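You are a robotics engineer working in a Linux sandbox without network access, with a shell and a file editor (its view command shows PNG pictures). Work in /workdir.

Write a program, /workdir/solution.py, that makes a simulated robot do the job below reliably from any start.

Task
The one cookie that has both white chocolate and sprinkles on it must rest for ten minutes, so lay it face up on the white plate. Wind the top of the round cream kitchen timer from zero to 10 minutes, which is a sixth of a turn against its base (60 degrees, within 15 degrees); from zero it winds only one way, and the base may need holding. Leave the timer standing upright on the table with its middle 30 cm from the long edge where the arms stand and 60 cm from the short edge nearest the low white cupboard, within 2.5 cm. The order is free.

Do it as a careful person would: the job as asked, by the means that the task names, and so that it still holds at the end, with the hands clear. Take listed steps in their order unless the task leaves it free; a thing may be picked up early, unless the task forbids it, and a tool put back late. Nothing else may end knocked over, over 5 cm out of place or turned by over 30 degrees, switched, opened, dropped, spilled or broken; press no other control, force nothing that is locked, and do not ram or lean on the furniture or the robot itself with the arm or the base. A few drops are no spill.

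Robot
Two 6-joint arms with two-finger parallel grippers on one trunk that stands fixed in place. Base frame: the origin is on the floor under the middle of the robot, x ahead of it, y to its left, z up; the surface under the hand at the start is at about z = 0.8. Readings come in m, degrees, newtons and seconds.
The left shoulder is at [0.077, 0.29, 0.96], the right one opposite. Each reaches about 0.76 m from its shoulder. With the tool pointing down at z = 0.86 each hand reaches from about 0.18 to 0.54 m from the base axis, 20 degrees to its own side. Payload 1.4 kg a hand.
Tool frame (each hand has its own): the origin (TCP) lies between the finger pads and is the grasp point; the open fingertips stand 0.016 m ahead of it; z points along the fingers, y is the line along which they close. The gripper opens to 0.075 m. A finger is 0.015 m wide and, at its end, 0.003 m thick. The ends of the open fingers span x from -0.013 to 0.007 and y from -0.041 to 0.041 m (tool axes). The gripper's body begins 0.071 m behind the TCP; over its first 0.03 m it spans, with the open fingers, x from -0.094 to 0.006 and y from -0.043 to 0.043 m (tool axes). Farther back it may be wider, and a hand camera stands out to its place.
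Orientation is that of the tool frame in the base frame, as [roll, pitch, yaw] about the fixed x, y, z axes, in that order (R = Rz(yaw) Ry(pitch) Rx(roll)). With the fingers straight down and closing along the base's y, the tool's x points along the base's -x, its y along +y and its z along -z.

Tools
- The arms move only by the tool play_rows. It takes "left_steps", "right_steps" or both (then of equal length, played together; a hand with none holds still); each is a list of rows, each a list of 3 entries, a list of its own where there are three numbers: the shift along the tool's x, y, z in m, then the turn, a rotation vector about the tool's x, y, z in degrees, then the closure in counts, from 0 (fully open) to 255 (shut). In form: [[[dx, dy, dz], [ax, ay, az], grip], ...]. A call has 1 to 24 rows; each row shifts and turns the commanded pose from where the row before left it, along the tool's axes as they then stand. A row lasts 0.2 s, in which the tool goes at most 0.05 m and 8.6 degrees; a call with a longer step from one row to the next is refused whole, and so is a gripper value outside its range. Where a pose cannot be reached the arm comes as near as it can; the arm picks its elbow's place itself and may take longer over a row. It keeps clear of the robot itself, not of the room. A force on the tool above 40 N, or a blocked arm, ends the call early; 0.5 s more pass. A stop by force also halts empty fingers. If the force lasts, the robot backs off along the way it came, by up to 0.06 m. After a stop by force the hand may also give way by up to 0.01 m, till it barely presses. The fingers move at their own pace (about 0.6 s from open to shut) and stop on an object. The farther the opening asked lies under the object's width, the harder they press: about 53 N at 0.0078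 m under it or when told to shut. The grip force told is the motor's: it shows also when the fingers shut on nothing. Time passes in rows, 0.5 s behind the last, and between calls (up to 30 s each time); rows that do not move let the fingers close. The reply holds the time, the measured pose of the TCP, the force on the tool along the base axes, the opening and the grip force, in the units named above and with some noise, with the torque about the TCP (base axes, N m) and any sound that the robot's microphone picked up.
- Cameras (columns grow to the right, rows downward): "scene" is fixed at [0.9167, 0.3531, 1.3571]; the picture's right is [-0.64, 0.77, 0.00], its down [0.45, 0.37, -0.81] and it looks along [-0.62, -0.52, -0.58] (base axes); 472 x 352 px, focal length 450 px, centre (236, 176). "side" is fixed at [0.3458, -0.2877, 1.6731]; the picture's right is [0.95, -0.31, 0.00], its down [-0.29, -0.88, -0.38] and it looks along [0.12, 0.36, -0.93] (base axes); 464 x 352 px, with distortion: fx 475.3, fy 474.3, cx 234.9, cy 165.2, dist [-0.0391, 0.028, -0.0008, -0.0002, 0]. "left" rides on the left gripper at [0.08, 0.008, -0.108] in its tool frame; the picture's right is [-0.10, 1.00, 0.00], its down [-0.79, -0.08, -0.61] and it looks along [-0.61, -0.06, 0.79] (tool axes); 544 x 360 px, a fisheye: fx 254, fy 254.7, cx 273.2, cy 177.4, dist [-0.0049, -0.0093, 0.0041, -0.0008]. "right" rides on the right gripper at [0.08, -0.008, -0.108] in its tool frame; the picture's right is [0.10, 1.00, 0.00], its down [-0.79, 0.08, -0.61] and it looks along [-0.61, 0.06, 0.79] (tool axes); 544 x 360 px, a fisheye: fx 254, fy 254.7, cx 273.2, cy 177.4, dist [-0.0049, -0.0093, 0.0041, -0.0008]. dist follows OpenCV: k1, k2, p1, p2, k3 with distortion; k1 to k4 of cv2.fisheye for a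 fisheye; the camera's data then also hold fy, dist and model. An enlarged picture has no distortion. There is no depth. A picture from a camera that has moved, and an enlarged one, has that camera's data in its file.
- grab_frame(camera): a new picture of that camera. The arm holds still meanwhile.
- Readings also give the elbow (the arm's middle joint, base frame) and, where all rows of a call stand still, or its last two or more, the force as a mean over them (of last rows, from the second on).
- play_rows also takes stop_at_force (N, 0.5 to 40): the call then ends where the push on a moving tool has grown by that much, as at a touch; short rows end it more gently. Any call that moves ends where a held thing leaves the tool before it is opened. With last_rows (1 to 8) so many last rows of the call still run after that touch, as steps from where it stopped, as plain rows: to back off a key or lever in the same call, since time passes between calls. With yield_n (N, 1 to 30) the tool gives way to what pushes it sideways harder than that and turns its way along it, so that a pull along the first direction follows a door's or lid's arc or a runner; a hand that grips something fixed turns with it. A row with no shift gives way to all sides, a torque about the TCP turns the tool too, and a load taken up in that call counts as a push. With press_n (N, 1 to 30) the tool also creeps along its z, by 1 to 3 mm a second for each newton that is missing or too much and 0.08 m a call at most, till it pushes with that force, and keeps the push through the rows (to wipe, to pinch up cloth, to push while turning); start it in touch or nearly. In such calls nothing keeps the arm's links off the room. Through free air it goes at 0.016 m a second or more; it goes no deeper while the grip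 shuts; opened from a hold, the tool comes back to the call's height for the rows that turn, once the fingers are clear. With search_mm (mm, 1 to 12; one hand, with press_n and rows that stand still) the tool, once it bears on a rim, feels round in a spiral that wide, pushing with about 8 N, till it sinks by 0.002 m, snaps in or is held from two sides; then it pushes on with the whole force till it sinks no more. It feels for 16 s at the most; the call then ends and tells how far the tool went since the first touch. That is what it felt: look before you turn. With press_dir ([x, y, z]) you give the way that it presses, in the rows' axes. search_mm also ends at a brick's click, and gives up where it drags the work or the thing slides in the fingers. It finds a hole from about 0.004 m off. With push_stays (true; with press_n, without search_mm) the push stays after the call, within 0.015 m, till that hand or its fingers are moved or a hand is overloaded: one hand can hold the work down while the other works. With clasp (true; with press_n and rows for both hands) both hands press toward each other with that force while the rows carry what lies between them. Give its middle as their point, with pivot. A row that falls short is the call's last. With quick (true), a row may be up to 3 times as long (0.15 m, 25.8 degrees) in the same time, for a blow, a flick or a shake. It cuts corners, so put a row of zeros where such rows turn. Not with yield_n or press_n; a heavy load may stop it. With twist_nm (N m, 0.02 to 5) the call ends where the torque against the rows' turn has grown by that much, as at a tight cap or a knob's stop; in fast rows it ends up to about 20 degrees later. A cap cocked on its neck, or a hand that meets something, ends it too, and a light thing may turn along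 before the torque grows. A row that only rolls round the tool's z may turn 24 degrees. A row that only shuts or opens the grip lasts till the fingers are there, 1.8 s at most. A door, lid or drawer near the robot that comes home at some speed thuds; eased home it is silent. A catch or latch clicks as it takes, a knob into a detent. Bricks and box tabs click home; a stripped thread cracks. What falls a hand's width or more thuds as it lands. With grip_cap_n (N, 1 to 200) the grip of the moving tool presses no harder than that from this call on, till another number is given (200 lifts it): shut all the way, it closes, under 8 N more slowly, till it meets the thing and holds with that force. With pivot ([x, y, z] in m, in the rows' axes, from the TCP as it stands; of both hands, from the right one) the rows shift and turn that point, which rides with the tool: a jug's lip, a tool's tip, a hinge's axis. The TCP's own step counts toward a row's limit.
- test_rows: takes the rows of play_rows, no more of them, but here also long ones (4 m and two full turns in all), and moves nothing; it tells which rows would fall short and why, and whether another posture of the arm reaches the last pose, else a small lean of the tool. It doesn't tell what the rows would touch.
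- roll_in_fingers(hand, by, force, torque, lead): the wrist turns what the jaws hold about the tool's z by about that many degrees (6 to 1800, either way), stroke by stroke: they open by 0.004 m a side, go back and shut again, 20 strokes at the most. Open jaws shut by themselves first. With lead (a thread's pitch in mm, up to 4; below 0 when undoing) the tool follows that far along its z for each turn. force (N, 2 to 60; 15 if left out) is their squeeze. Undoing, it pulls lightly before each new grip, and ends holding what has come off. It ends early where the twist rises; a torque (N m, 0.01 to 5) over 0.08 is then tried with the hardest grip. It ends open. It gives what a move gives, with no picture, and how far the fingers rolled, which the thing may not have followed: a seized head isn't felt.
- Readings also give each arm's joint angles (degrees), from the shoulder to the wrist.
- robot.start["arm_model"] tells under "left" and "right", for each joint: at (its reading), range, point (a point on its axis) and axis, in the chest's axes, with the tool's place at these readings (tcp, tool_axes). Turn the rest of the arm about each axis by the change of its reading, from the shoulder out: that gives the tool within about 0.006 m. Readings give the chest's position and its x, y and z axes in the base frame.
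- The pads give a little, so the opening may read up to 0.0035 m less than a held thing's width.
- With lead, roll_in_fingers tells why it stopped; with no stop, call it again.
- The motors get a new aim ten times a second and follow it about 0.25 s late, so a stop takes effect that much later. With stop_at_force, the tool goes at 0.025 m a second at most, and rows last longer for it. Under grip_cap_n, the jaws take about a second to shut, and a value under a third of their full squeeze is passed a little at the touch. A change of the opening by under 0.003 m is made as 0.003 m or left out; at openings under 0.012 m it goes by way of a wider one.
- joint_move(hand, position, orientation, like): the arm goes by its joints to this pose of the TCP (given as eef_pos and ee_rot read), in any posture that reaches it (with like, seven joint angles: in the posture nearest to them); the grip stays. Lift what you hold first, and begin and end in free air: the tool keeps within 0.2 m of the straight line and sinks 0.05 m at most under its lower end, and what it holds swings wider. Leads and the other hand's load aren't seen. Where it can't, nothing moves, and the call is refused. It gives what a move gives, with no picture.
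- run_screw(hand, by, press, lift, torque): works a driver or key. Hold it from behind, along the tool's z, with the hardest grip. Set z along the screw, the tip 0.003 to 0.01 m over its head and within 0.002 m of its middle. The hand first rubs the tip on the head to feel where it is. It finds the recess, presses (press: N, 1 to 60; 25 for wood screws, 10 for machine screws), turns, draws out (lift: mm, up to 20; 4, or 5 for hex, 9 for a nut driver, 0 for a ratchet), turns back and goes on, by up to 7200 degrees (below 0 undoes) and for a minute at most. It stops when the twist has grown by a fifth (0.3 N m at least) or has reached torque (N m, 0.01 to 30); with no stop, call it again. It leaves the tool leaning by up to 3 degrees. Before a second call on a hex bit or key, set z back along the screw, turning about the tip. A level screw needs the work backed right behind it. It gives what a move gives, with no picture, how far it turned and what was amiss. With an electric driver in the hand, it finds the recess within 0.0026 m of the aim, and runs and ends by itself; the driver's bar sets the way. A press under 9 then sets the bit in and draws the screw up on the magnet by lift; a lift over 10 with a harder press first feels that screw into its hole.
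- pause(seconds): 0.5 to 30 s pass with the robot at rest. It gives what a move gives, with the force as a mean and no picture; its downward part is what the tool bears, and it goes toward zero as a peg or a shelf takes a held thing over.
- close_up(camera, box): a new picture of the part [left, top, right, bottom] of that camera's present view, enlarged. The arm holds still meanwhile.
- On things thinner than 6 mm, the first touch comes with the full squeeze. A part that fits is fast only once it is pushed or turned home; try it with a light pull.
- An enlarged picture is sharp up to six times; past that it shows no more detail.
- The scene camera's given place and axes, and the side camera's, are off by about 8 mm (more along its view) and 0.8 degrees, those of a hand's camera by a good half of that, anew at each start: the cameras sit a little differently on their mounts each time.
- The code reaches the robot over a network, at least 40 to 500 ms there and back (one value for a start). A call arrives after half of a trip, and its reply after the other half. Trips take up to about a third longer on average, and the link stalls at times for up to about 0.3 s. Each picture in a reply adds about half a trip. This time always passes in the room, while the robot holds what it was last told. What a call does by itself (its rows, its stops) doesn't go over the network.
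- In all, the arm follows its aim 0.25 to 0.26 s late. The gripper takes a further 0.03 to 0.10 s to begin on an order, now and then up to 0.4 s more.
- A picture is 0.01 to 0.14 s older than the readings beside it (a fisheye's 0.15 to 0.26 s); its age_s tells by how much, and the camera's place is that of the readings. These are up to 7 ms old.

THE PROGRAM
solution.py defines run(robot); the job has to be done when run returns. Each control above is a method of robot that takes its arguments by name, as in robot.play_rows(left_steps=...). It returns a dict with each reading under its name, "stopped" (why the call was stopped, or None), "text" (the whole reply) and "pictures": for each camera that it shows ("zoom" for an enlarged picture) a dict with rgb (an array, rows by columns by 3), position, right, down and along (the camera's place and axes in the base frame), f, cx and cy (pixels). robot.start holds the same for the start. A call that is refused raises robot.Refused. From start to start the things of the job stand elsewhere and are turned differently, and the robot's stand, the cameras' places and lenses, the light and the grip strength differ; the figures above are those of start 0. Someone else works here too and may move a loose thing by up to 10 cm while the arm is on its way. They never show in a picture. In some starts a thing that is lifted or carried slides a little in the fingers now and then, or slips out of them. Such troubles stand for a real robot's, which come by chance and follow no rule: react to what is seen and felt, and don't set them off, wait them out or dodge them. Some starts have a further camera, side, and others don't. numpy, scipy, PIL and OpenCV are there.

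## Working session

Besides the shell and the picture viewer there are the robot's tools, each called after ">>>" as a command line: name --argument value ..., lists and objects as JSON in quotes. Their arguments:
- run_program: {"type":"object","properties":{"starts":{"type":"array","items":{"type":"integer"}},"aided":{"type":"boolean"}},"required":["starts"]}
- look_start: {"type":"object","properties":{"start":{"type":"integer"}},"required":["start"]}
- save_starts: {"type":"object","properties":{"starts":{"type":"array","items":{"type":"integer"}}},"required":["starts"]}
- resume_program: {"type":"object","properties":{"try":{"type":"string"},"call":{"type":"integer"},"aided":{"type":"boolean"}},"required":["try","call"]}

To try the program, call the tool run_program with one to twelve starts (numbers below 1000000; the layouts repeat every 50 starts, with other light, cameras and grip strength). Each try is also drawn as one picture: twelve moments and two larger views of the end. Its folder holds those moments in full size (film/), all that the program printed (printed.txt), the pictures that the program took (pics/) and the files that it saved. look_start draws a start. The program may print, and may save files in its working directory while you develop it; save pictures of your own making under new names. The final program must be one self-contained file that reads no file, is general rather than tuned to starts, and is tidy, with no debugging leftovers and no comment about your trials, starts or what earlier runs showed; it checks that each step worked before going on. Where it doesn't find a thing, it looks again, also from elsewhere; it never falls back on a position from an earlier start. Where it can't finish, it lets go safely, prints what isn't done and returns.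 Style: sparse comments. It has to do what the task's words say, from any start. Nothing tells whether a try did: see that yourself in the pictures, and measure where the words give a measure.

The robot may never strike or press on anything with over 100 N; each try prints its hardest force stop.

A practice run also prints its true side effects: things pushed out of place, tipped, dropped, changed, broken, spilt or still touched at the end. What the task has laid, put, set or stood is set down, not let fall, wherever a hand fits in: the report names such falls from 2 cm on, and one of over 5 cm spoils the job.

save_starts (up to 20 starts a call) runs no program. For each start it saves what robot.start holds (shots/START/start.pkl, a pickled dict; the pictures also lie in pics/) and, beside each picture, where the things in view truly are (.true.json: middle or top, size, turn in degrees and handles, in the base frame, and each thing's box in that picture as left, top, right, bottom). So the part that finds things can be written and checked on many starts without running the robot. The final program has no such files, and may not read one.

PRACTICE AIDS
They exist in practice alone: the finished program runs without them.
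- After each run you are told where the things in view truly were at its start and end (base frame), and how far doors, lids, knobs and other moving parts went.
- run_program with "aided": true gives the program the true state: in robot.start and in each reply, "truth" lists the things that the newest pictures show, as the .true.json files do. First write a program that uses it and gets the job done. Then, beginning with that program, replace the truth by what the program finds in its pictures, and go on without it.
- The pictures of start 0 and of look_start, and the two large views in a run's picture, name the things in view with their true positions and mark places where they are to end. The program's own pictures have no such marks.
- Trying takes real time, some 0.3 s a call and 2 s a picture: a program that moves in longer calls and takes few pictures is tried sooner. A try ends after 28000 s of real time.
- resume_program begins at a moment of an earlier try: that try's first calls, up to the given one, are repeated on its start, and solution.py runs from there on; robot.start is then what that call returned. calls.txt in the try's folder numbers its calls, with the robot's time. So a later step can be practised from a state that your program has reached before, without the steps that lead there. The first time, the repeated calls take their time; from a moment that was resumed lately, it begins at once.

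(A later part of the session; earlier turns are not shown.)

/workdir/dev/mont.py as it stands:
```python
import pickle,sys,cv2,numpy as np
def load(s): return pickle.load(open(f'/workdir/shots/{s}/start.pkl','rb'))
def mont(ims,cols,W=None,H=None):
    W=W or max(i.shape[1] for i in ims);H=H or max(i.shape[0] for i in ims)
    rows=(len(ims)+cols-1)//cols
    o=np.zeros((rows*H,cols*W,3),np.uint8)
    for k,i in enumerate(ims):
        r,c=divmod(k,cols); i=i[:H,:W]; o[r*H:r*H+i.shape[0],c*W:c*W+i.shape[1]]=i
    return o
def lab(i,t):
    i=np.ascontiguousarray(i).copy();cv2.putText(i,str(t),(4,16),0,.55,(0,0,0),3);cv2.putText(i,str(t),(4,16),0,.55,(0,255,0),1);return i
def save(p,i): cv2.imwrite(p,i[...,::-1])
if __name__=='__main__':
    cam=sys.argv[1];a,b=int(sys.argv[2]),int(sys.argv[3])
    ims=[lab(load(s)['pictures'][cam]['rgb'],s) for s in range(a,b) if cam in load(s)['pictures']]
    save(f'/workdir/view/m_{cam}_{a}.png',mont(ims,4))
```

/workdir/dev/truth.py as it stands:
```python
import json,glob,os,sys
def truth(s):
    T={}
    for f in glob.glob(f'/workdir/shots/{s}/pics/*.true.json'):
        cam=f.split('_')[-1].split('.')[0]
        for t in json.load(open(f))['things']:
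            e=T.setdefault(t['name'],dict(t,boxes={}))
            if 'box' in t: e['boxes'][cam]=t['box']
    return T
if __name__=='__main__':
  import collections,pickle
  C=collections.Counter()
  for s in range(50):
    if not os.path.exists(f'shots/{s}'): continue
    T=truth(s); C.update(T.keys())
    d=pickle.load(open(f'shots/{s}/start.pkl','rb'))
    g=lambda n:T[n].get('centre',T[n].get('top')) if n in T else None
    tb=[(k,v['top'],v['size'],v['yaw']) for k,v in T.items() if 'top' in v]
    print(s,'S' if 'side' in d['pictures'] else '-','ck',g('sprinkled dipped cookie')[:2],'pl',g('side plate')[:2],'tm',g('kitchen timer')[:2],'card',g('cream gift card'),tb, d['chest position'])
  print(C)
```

```bash
cd /workdir; cat src/e_job.py; cat dev/trace.py dev/ld.py
```

```text
TIMER_HEIGHT, DIAL_GRIP = 0.062, 0.043
PLATE_RADIUS, PLATE_HEIGHT, PLATE_FLOOR = 0.085, 0.02, 0.005
COOKIE_RADIUS, COOKIE_HEIGHT = 0.027, 0.01
HOVER_Z = TABLE_Z + 0.085
FROM_LONG_EDGE, FROM_SHORT_EDGE = 0.30, 0.60
WINDING = 64  # a little over a sixth of a turn, as the timer starts to run down at once

# The left hand's places for looking at the table: position, heading, tilt. The right hand's mirror them.
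LOOKOUTS = (((0.36, 0.10, 0.98), -40, 3), ((0.48, 0.16, 0.99), -10, 15), ((0.37, 0.31, 0.98), 35, 3))


def stance(spot, heading, tilt):
    """The pose in which the fingers' lowest corners are level with this spot and the pads straddle it."""
    sine, cosine = math.sin(math.radians(tilt)), math.cos(math.radians(tilt))
    return (spot + UP * (0.016 * cosine + 0.005 * sine) - toward(heading) * (0.002 + 0.008 * sine),
            tool_axes(heading, tilt))


def hover(spot, heading, tilt):
    return stance(np.r_[spot[:2], HOVER_Z] - toward(heading) * (0.015 + 0.0008 * tilt), heading, tilt)


def awkwardness(arm, spot, heading, tilt, things):
    """The cost of coming down on a spot this way; infinite if the arm can't, or would touch something."""
    (low, R), (high, _) = stance(spot, heading, tilt), hover(spot, heading, tilt)
    room = min(arm.room(low, R), arm.room(high, R))
    if room < 2:
        return math.inf
    gap = min(clearance(low + (high - low) * part, R, things) for part in (0, 0.3, 0.6))
    if gap < 0.002:
        return math.inf
    return ((max(20 - room, 0) / 8) ** 2 + (max(0.025 - gap, 0) / 0.007) ** 2 + ((tilt - 20) / 40) ** 2
            + (wrap(heading - azimuth(spot - arm.foot)) / 70) ** 2)


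def grasps(arm, spot, tilt, things, slack):
    """The usable ways onto a spot, or up to `slack` short of it, as (cost, spot, heading)."""
    found = []
    for heading in azimuth(spot - arm.foot) + np.arange(-90, 91, 10):
        for short in np.linspace(0, slack, 3) if slack else [0]:
            place = spot - toward(heading) * short
            found.append((awkwardness(arm, place, heading, tilt, things) + (short / 0.008) ** 2, place, heading))
    return [way for way in found if way[0] < math.inf]


def distance_to_line(point, a, b):
    part = np.clip((point - a)[:2] @ (b - a)[:2] / (apart(a, b) ** 2 + 1e-9), 0, 1)
    return apart(point, a + (b - a) * part)


def around(point, reach):
    return point[0] - reach, point[0] + reach, point[1] - reach, point[1] + reach


class Job:
    def __init__(self, robot):
        self.robot = robot
        self.left, self.right = self.arms = Arm(robot, 'left'), Arm(robot, 'right')
        self.scene_error = np.zeros(6)
        self.pattern = self.area = self.goal = None
        self.timer = self.plate = self.cookie = None
        self.zero, self.reading = 0, None

    # Looking

    def scene(self):
        view = View(self.robot.grab_frame(camera='scene')['pictures']['scene'], 'scene')
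        red = blur(view.rgb[..., 0].astype(np.float32), 1)
        view.clear = cv2.erode((red > 0.35 * np.percentile(red, 75)).astype(np.float32), np.ones((5, 5)))
        return view.moved(self.scene_error)

    def look(self, arm):
        """A picture from the hand, which also corrects the arm's pose where it shows enough of the table."""
        view = arm.picture()
        change, agree = register(view.moved(arm.error()), self.pattern, np.zeros(6), (12, 5), spread_of(1, 0.004))
        if agree >= 20:
            arm.learn(view.levers, arm.error() + change)
        return view.moved(arm.error())

    def close_up(self, view, point, radius):
        """An enlarged picture of what lies round this point, or None if it is not in view."""
        middle, size = view.project(point), np.array(view.rgb.shape[1::-1])
        if (middle < 0).any() or (middle >= size).any():
            return None
        half = max(view.f[0] * radius / np.linalg.norm(point - view.pos), 20)
        box = np.r_[(middle - half).clip(0), np.minimum(middle + half, size)].astype(int).tolist()
        zoom = View(self.robot.close_up(camera=view.camera, box=box)['pictures']['zoom'], view.camera)
        zoom.pos, zoom.R = view.pos, view.R @ view.given_R.T @ zoom.R
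        return zoom

    def lookouts(self, arm):
        for pos, heading, tilt in LOOKOUTS:
            arm.move(np.array(pos) * [1, arm.sign, 1], tool_axes(heading * arm.sign, tilt))
            yield
        arm.park()

    def survey(self):
        """Ties the pictures of both hands and the scene camera together, and measures from the table's edges."""
        views = []
        for arm in self.arms:
            shots = [arm.picture() for _ in self.lookouts(arm)]
            arm.find_mount(shots)
            views += [arm.mounted(view) for view in shots]
        scene = self.scene()
        pattern, errors = grain(scene), []
        own = [[k for k, view in enumerate(views) if view.camera == arm.side] for arm in self.arms]
        for mine in own:
            trials = [(*register(views[k], pattern, np.r_[UP * yaw, 0, 0, 0], (26,), spread_of(4, 0.006)), k)
                      for k in mine[:2] for yaw in np.radians([-7, -3.5, 0, 3.5, 7])]
            error, _, best = max(trials, key=lambda trial: trial[1])
            offsets = fit_offsets([(views[best].levers, np.r_[error[:3], 0, 0, 0])])[0]
            errors += [register(views[k], pattern, views[k].levers @ offsets, (16,), spread_of(4, 0.006))[0]
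                       for k in mine]

        def prior(x):
            rests = [fit_offsets([(views[k].levers, x[k]) for k in mine])[1] / spread_of(0.3, 0.002) for mine in own]
            return np.r_[np.ravel(rests), x[:-1, 3:].ravel() / 0.005, x[-1] / spread_of(0.8, 0.008)]

        errors = adjust(views + [scene], errors + [np.zeros(6)], prior)
        for arm, mine in zip(self.arms, own):
            for k in mine:
                arm.learn(views[k].levers, errors[k])
        views = [view.moved(error) for view, error in zip(views + [scene], errors)]
        self.scene_error, self.pattern = errors[-1], mosaic(views)
        near = table_edge(views, 180, (-0.35, 0.35), (-0.42, -0.11))
        right = table_edge(views, -90, (0.32, 0.75), (0.25, 0.62))
        if not near or not right:
            raise Setback('the edges of the table were not found')
        normals, depths = np.array([near[0][:2], right[0][:2]]), np.array([near[1], right[1]])
        self.goal = np.r_[np.linalg.solve(normals, depths - [FROM_LONG_EDGE, FROM_SHORT_EDGE]), TABLE_Z]
        x, y = np.linalg.solve(normals, depths)
        self.area = x, x + 0.68, y, y + 0.88

    def sight_timer(self, view, guess, reach=0.014):
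        """The timer's foot and its enlarged picture, if it stands about there."""
        zoom = self.close_up(view, guess + UP * 0.035, 0.042 + reach)
        if zoom:
            likeness, foot = fit_timer(zoom, guess, reach, 0.002 if view.camera == 'scene' else 0.008)
            if likeness > 0.55:
                return foot, zoom
        return None

    def find_timer(self, view):
        guesses = pale_discs(view, self.area, 0.029, 0.055, 0.04)
        if self.timer is not None:
            guesses = [self.timer] + sorted(guesses, key=lambda guess: apart(guess, self.timer) > 0.13)
        for guess in guesses:
            seen = self.sight_timer(view, guess)
            if seen:
                foot, zoom = seen
                self.zero = zero_likeness(zoom, foot).argmax()
                return np.r_[foot[:2], TABLE_Z]
        return None

    def find_plate(self, view):
        found = pale_discs(view, self.area, PLATE_RADIUS, PLATE_HEIGHT, 0.28)
        return found[0] if found else None

    def floor(self, point):
        """The height of what a thing at this point lies on."""
        if self.plate is None or apart(point, self.plate) > PLATE_RADIUS + 0.01:
            return TABLE_Z
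        return TABLE_Z + np.interp(apart(point, self.plate), [0.035, PLATE_RADIUS], [PLATE_FLOOR, 0.016])

    def sight_cookie(self, view, guess, least):
        """How plainly this place shows the cookie with chocolate and sprinkles, and where its middle is."""
        floor = self.floor(guess)
        zoom = self.close_up(view, np.r_[guess[:2], floor], 0.06)
        if zoom:
            points, rim, topping = cookie_scores(zoom, around(guess, 0.06), 0.001, floor)
            topping = cv2.dilate(topping, np.ones((9, 9)))
            rim = np.where((topping > least) & (apart(points, guess) < 0.025), np.nan_to_num(rim), 0)
            if rim.max() > 0.18:
                return topping.flat[rim.argmax()], np.r_[points.reshape(-1, 3)[rim.argmax(), :2], floor]
        return None

    def find_cookie(self, view):
        points, rim, topping = cookie_scores(view, self.area, 0.002, TABLE_Z + 0.002)
        seen = [self.sight_cookie(view, guess, 0.25) for guess in peaks(np.minimum(rim * 0.7, topping), points, 0.08, 0.03)[:3]]
        return max(filter(None, seen), key=lambda s: s[0], default=(0, None))[1]

    def views(self):
        yield self.scene()
        for arm in self.arms:
            for _ in self.lookouts(arm):
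                yield self.look(arm)

    def find_things(self):
        """Looks with the scene camera and, for what that doesn't show, with the hands."""
        missing = {'plate': self.find_plate, 'timer': self.find_timer, 'cookie': self.find_cookie}
        for view in self.views():
            for name, find in list(missing.items()):
                place = find(view)
                if place is not None:
                    setattr(self, name, place)
                    del missing[name]
            if not missing:
                break
        for arm in self.arms:
            arm.park()
        if missing:
            raise Setback('not found: ' + ', '.join(missing))

    # Handling

    def obstacles(self, *names):
        sizes = {'timer': (TIMER_RADIUS, TIMER_HEIGHT), 'plate': (PLATE_RADIUS, PLATE_HEIGHT),
                 'cookie': (COOKIE_RADIUS, COOKIE_HEIGHT)}
        return [(getattr(self, name), *sizes[name]) for name in names]

    def plan(self, start, end, things, slack, turn_cost, end_things=None):
        """The easiest way to take a thing at start and put it at end, leaning the same all along."""
        best = (math.inf,)
        for arm, tilt in itertools.product(self.arms, range(10, 67, 4)):
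            puts = grasps(arm, end, tilt, things if end_things is None else end_things, slack[1])
            for take, put in itertools.product(grasps(arm, start, tilt, things, slack[0]) if puts else (), puts):
                cost = take[0] + put[0] + turn_cost(put[2] - take[2])
                if cost < best[0]:
                    best = cost, arm, tilt, take[1:], put[1:]
        return best[1:]

    def take_timer(self, arm, heading, tilt, short=0.0):
        """Closes in on the dial by sight and grips it. Gives the timer's foot as the hand sees it."""
        foot = self.timer
        arm.move(*hover(foot, heading, tilt))
        for back in (0.035, short, short):
            seen = self.sight_timer(self.look(arm), foot)
            if not seen or apart(seen[0], foot) > 0.025:
                raise Setback('the timer is no longer where it was')
            foot = seen[0]
            arm.settle(*stance(foot + UP * DIAL_GRIP - toward(heading) * back, heading, tilt),
                       within=0.0025 if back == short else 0.004, step=0.012)
        arm.close(45)
        if abs(arm.opening - 0.06) > 0.006:
            raise Setback('the fingers did not close on the dial')
        return foot

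    def release(self, arm):
        arm.open()
        pos, R = arm.pose()
        arm.move(np.r_[pos[:2] - 0.03 * R[:2, 2], HOVER_Z + 0.02], R, 0.015)

    def carry_timer(self, mark=None):
        """Stands the timer at its place, turning its mark toward the left arm as far as that comes easily."""
        mark = self.zero + (self.reading or 0) if mark is None else mark
        facing = azimuth(self.left.foot - self.goal)
        plan = self.plan(self.timer + UP * DIAL_GRIP, self.goal + UP * DIAL_GRIP, self.obstacles('plate', 'cookie'),
                         (0.016, 0), lambda by: (max(abs(wrap(mark + by - facing)) - 40, 0) / 40) ** 2 + (by / 150) ** 2)
        if not plan:
            raise Unfinished('the timer is out of reach')
        arm, tilt, (spot, heading), (_, put_heading) = plan
        short = apart(spot, self.timer)
        over_plate = distance_to_line(self.plate, self.timer, self.goal) < PLATE_RADIUS + TIMER_RADIUS
        lift = UP * (0.034 if over_plate else 0.02)
        self.take_timer(arm, heading, tilt, short)
        self.reading = None
        pos, R = arm.pose()
        arm.settle(pos + lift, R, within=0.005, step=0.007)
        pos, R = stance(self.goal + UP * DIAL_GRIP - toward(put_heading) * short, put_heading, tilt)
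        arm.glide(pos + lift, R)
        self.timer = self.goal
        arm.touch_down(pos, R)
        self.release(arm)

    def lay_cookie(self):
        beside = ['timer'] if self.cookie[2] > TABLE_Z else ['timer', 'plate']
        plan = self.plan(self.cookie, self.plate + UP * PLATE_FLOOR, self.obstacles(*beside), (0, 0.02),
                         lambda by: (by / 100) ** 2, self.obstacles('timer'))
        if not plan:
            raise Unfinished('no hand can bring the cookie to the plate')
        arm, tilt, (cookie, heading), (target, put_heading) = plan
        arm.move(*hover(cookie, heading, tilt))
        for height in (0.02, 0.004):
            seen = self.sight_cookie(self.look(arm), cookie, 0.12)
            if not seen or apart(seen[1], cookie) > 0.012:
                raise Setback('the cookie is no longer where it was')
            cookie = seen[1]
            arm.settle(*stance(cookie + UP * height, heading, tilt), within=0.003, step=0.012)
        arm.touch_down(*stance(cookie, heading, tilt))
        arm.close(5)
        if abs(arm.opening - 0.05) > 0.008:
            raise Setback('the fingers did not close on the cookie')
        high = TABLE_Z + PLATE_HEIGHT + 0.014
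        pos, R = arm.pose()
        arm.settle(pos + UP * (high - cookie[2]), R, within=0.005, step=0.007)
        arm.glide(*stance(np.r_[target[:2], high], put_heading, tilt))
        arm.touch_down(*stance(target, put_heading, tilt))
        self.release(arm)

    def read_dial(self):
        """How far the dial is wound, seen from a side that shows the mark on the base; None if no side does."""
        arm, things = self.left, self.obstacles('plate', 'cookie')
        ways = [(heading, tilt) for heading in range(-120, 121, 10) for tilt in (30, 40, 50)
                if arm.room(*hover(self.timer, heading, tilt)) > 10]
        mark = self.zero + (self.reading or 0)
        while ways:
            heading, tilt = min(ways, key=lambda way: max(abs(wrap(way[0] + 180 - mark)), 20) + way[1] / 10
                                + abs(wrap(way[0] - azimuth(self.timer - arm.foot))) / 10)
            ways = [way for way in ways if abs(way[0] - heading) > 45]
            arm.glide(*hover(self.timer, heading, tilt))
            seen = self.sight_timer(self.look(arm), self.timer)
            if not seen or apart(seen[0], self.goal) > 0.018:
                raise Setback('the timer is not at its place')
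            foot, zoom = seen
            mark_seen = find_mark(zoom, foot)
            if mark_seen is not None:
                readings = np.arange(-8, 112)
                zeros = (round(mark_seen) - readings) % 360
                best = zero_likeness(zoom, foot)[zeros].argmax()
                self.zero = zeros[best]
                return readings[best]
        return None

    def twist_dial(self, by):
        """Turns the dial clockwise. The hand presses down meanwhile, so that the table holds the base."""
        arm, things = self.left, self.obstacles('plate', 'cookie')
        spot = self.timer + UP * DIAL_GRIP
        cost, heading, tilt = min((sum(awkwardness(arm, spot, heading - part * by, tilt, things) for part in (0, 0.5, 1)),
                                   heading, tilt) for heading in range(-90, 91, 10) for tilt in range(10, 60, 4))
        if cost == math.inf:
            raise Unfinished('there is no room to wind the timer')
        arm.glide(*hover(self.timer, heading, tilt))
        foot = self.take_timer(arm, heading, tilt)
        start = arm.pose()
        arm.shift(-UP * 0.028)
        for _ in range(4):
            pos, R = arm.pose()
            rest = by + math.degrees(rotvec(R @ start[1].T)[2])
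            if abs(rest) < 1.5:
                break
            Q = turn(-UP * math.radians(rest))
            arm.move(foot + Q @ (pos - foot), Q @ R, spin=4)
        arm.shift(UP * (0.028 - start[0][2] + arm.pose()[0][2]))
        self.release(arm)

    def wind(self):
        for _ in range(4):
            self.reading = self.read_dial()
            if self.reading is None:
                return self.carry_timer(azimuth(self.goal - self.left.foot))
            if abs(self.reading - WINDING) <= 6:
                return
            self.twist_dial(WINDING - self.reading)
            self.zero, self.reading = self.zero - (WINDING - self.reading), WINDING
        self.reading = None

    def let_go(self):
        """Sets down what a hand still holds, opens it and takes it away."""
        for arm in self.arms:
            if arm.grip:
                if arm.opening > 0.02:
                    with contextlib.suppress(Setback):
                        arm.touch_down(*arm.pose())
                self.release(arm)
            arm.park()

    def undone(self):
        """What is left to do, by the last look."""
        wound = self.reading is not None and abs(self.reading - WINDING) <= 6
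        placed = self.timer is not None and apart(self.timer, self.goal) < (0.018 if wound else 0.012)
        laid = self.cookie is not None and self.plate is not None and apart(self.cookie, self.plate) < 0.04
        return [step for step, done in (('stand the timer at its place', placed), ('lay the cookie on the plate', laid),
                                        ('wind the timer', wound)) if not done]

    def work(self):
        for _ in range(14):
            try:
                self.let_go()
                if self.goal is None:
                    self.survey()
                self.find_things()
                steps = self.undone()
                if not steps:
                    return
                if steps[0].startswith('stand') and apart(self.cookie, self.goal) > 0.08:
                    self.carry_timer()
                elif any(step.startswith('lay') for step in steps):
                    self.lay_cookie()
                else:
                    self.wind()
            except Setback as setback:
                print(f'Looking again: {setback}.')
        raise Unfinished('too many setbacks')


def run(robot):
    job = Job(robot)
    try:
        job.work()
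        print('Done.')
    except (Unfinished, robot.Refused) as reason:
        job.let_go()
        print(f'Stopped: {reason}. Not done: {", ".join(job.undone())}.')


import pickle, time, functools, traceback
LOG, LINES = [], []
class Rec:
    def __init__(self, robot):
        self._r = robot; self.start = robot.start; self.Refused = robot.Refused; self.t = 0; LOG.append(('start', {}, robot.start))
    def __getattr__(self, name):
        f = getattr(self._r, name)
        def g(**kw):
            r = f(**kw); LOG.append((name, kw, r)); CLOCK[0] = r.get('time_s', CLOCK[0])
            return r
        return g
CLOCK = [0]; DEPTH = [0]; VIEWS = {}
def _s(x):
    if isinstance(x, View): return 'V%d' % _keep(x)
    if isinstance(x, Arm): return x.side
    if isinstance(x, np.ndarray) and x.shape == (3, 3): return 'R(h%.1f t%.1f r%.1f)' % (azimuth(x[:, 1]) - 90, math.degrees(math.acos(-x[2, 2])), math.degrees(math.asin(x[2, 1])))
    if isinstance(x, np.ndarray): return str((x * 1000).round(1).tolist()) if x.size < 7 else 'arr'
    if isinstance(x, (float, np.floating)): return '%.3f' % x
    if isinstance(x, (list, tuple)): return '(' + ' '.join(_s(y) for y in x[:6]) + ')'
    return 'f' if callable(x) else str(x)
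def _keep(v):
    VIEWS.setdefault(id(v), (len(VIEWS), v)); return VIEWS[id(v)][0]
def _trace(owner, name, post=None):
    f = owner[name] if isinstance(owner, dict) else getattr(owner, name)
    @functools.wraps(f)
    def g(*a, **k):
        at = len(LINES); LINES.append('%3d %5.1f %s%s(%s)' % (len(LOG), CLOCK[0], '  ' * DEPTH[0], name, ', '.join(_s(x) for x in a if not isinstance(x, Job)))); DEPTH[0] += 1
        try:
            r = f(*a, **k); LINES[at] += ('' if r is None else ' -> ' + _s(r)) + (' ' + post(*a) if post else ''); return r
        except Exception as e:
            LINES[at] += ' !! %r' % e; raise
        finally: DEPTH[0] -= 1
    if isinstance(owner, dict): owner[name] = g
    else: setattr(owner, name, g)
_pose = lambda a, *_: '@ %s o%.1f f%s' % (_s(a.pose()), a.opening * 1000, LOG[-1][2].get(a.side + '_wrist_force'))
for _n in ('move', 'close', 'open'): _trace(Arm, _n, _pose)
for _n in ('settle', 'glide', 'touch_down', 'park'): _trace(Arm, _n)
_trace(Arm, 'find_mount', lambda a, v: _s(a.mount))
_trace(Job, 'survey', lambda j: 'goal %s offs %s' % (_s(j.goal), [np.degrees(a.offsets).round(1).tolist() for a in j.arms]))
_trace(Job, 'look', lambda j, a: 'err ' + _s(a.error()[3:]) + ' rest ' + _s(a.rest[3:]) + ' n%d' % len(a.samples))
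for _n in ('sight_timer', 'find_timer', 'find_plate', 'sight_cookie', 'find_cookie', 'find_things', 'plan', 'take_timer', 'carry_timer', 'lay_cookie', 'read_dial', 'twist_dial', 'wind'): _trace(Job, _n)
for _n in ('fit_timer', 'find_mark'): _trace(globals(), _n)
_run = run
def run(robot):
    try: _run(Rec(robot))
    finally:
        open('trace.txt', 'w').write('\n'.join(LINES) + '\n')
        pickle.dump(LOG, open('log.pkl', 'wb')); pickle.dump({k: v.__dict__ for k, v in VIEWS.values()}, open('views.pkl', 'wb'))
import sys,pickle,json,glob,os
sys.path.insert(0,'/workdir/dev')
from mont import *
from truth import truth
import numpy as np
np.set_printoptions(suppress=True,linewidth=200,precision=4)
def log(run): return pickle.load(open(f'/workdir/runs/{run}/log.pkl','rb'))
def true_goal(T):
    if 'pine work table' in T: return np.array(T['pine work table']['top'])-[.24,.18,0]
    for n,p in (('cream gift card',(.58,-.375)),('sheet of baking paper',(.67,.294)),('gold twist tie',(.58,-.286))):
        if n in T: return np.r_[np.array(T[n]['centre'][:2])-p+[.53,.12],.8]
```

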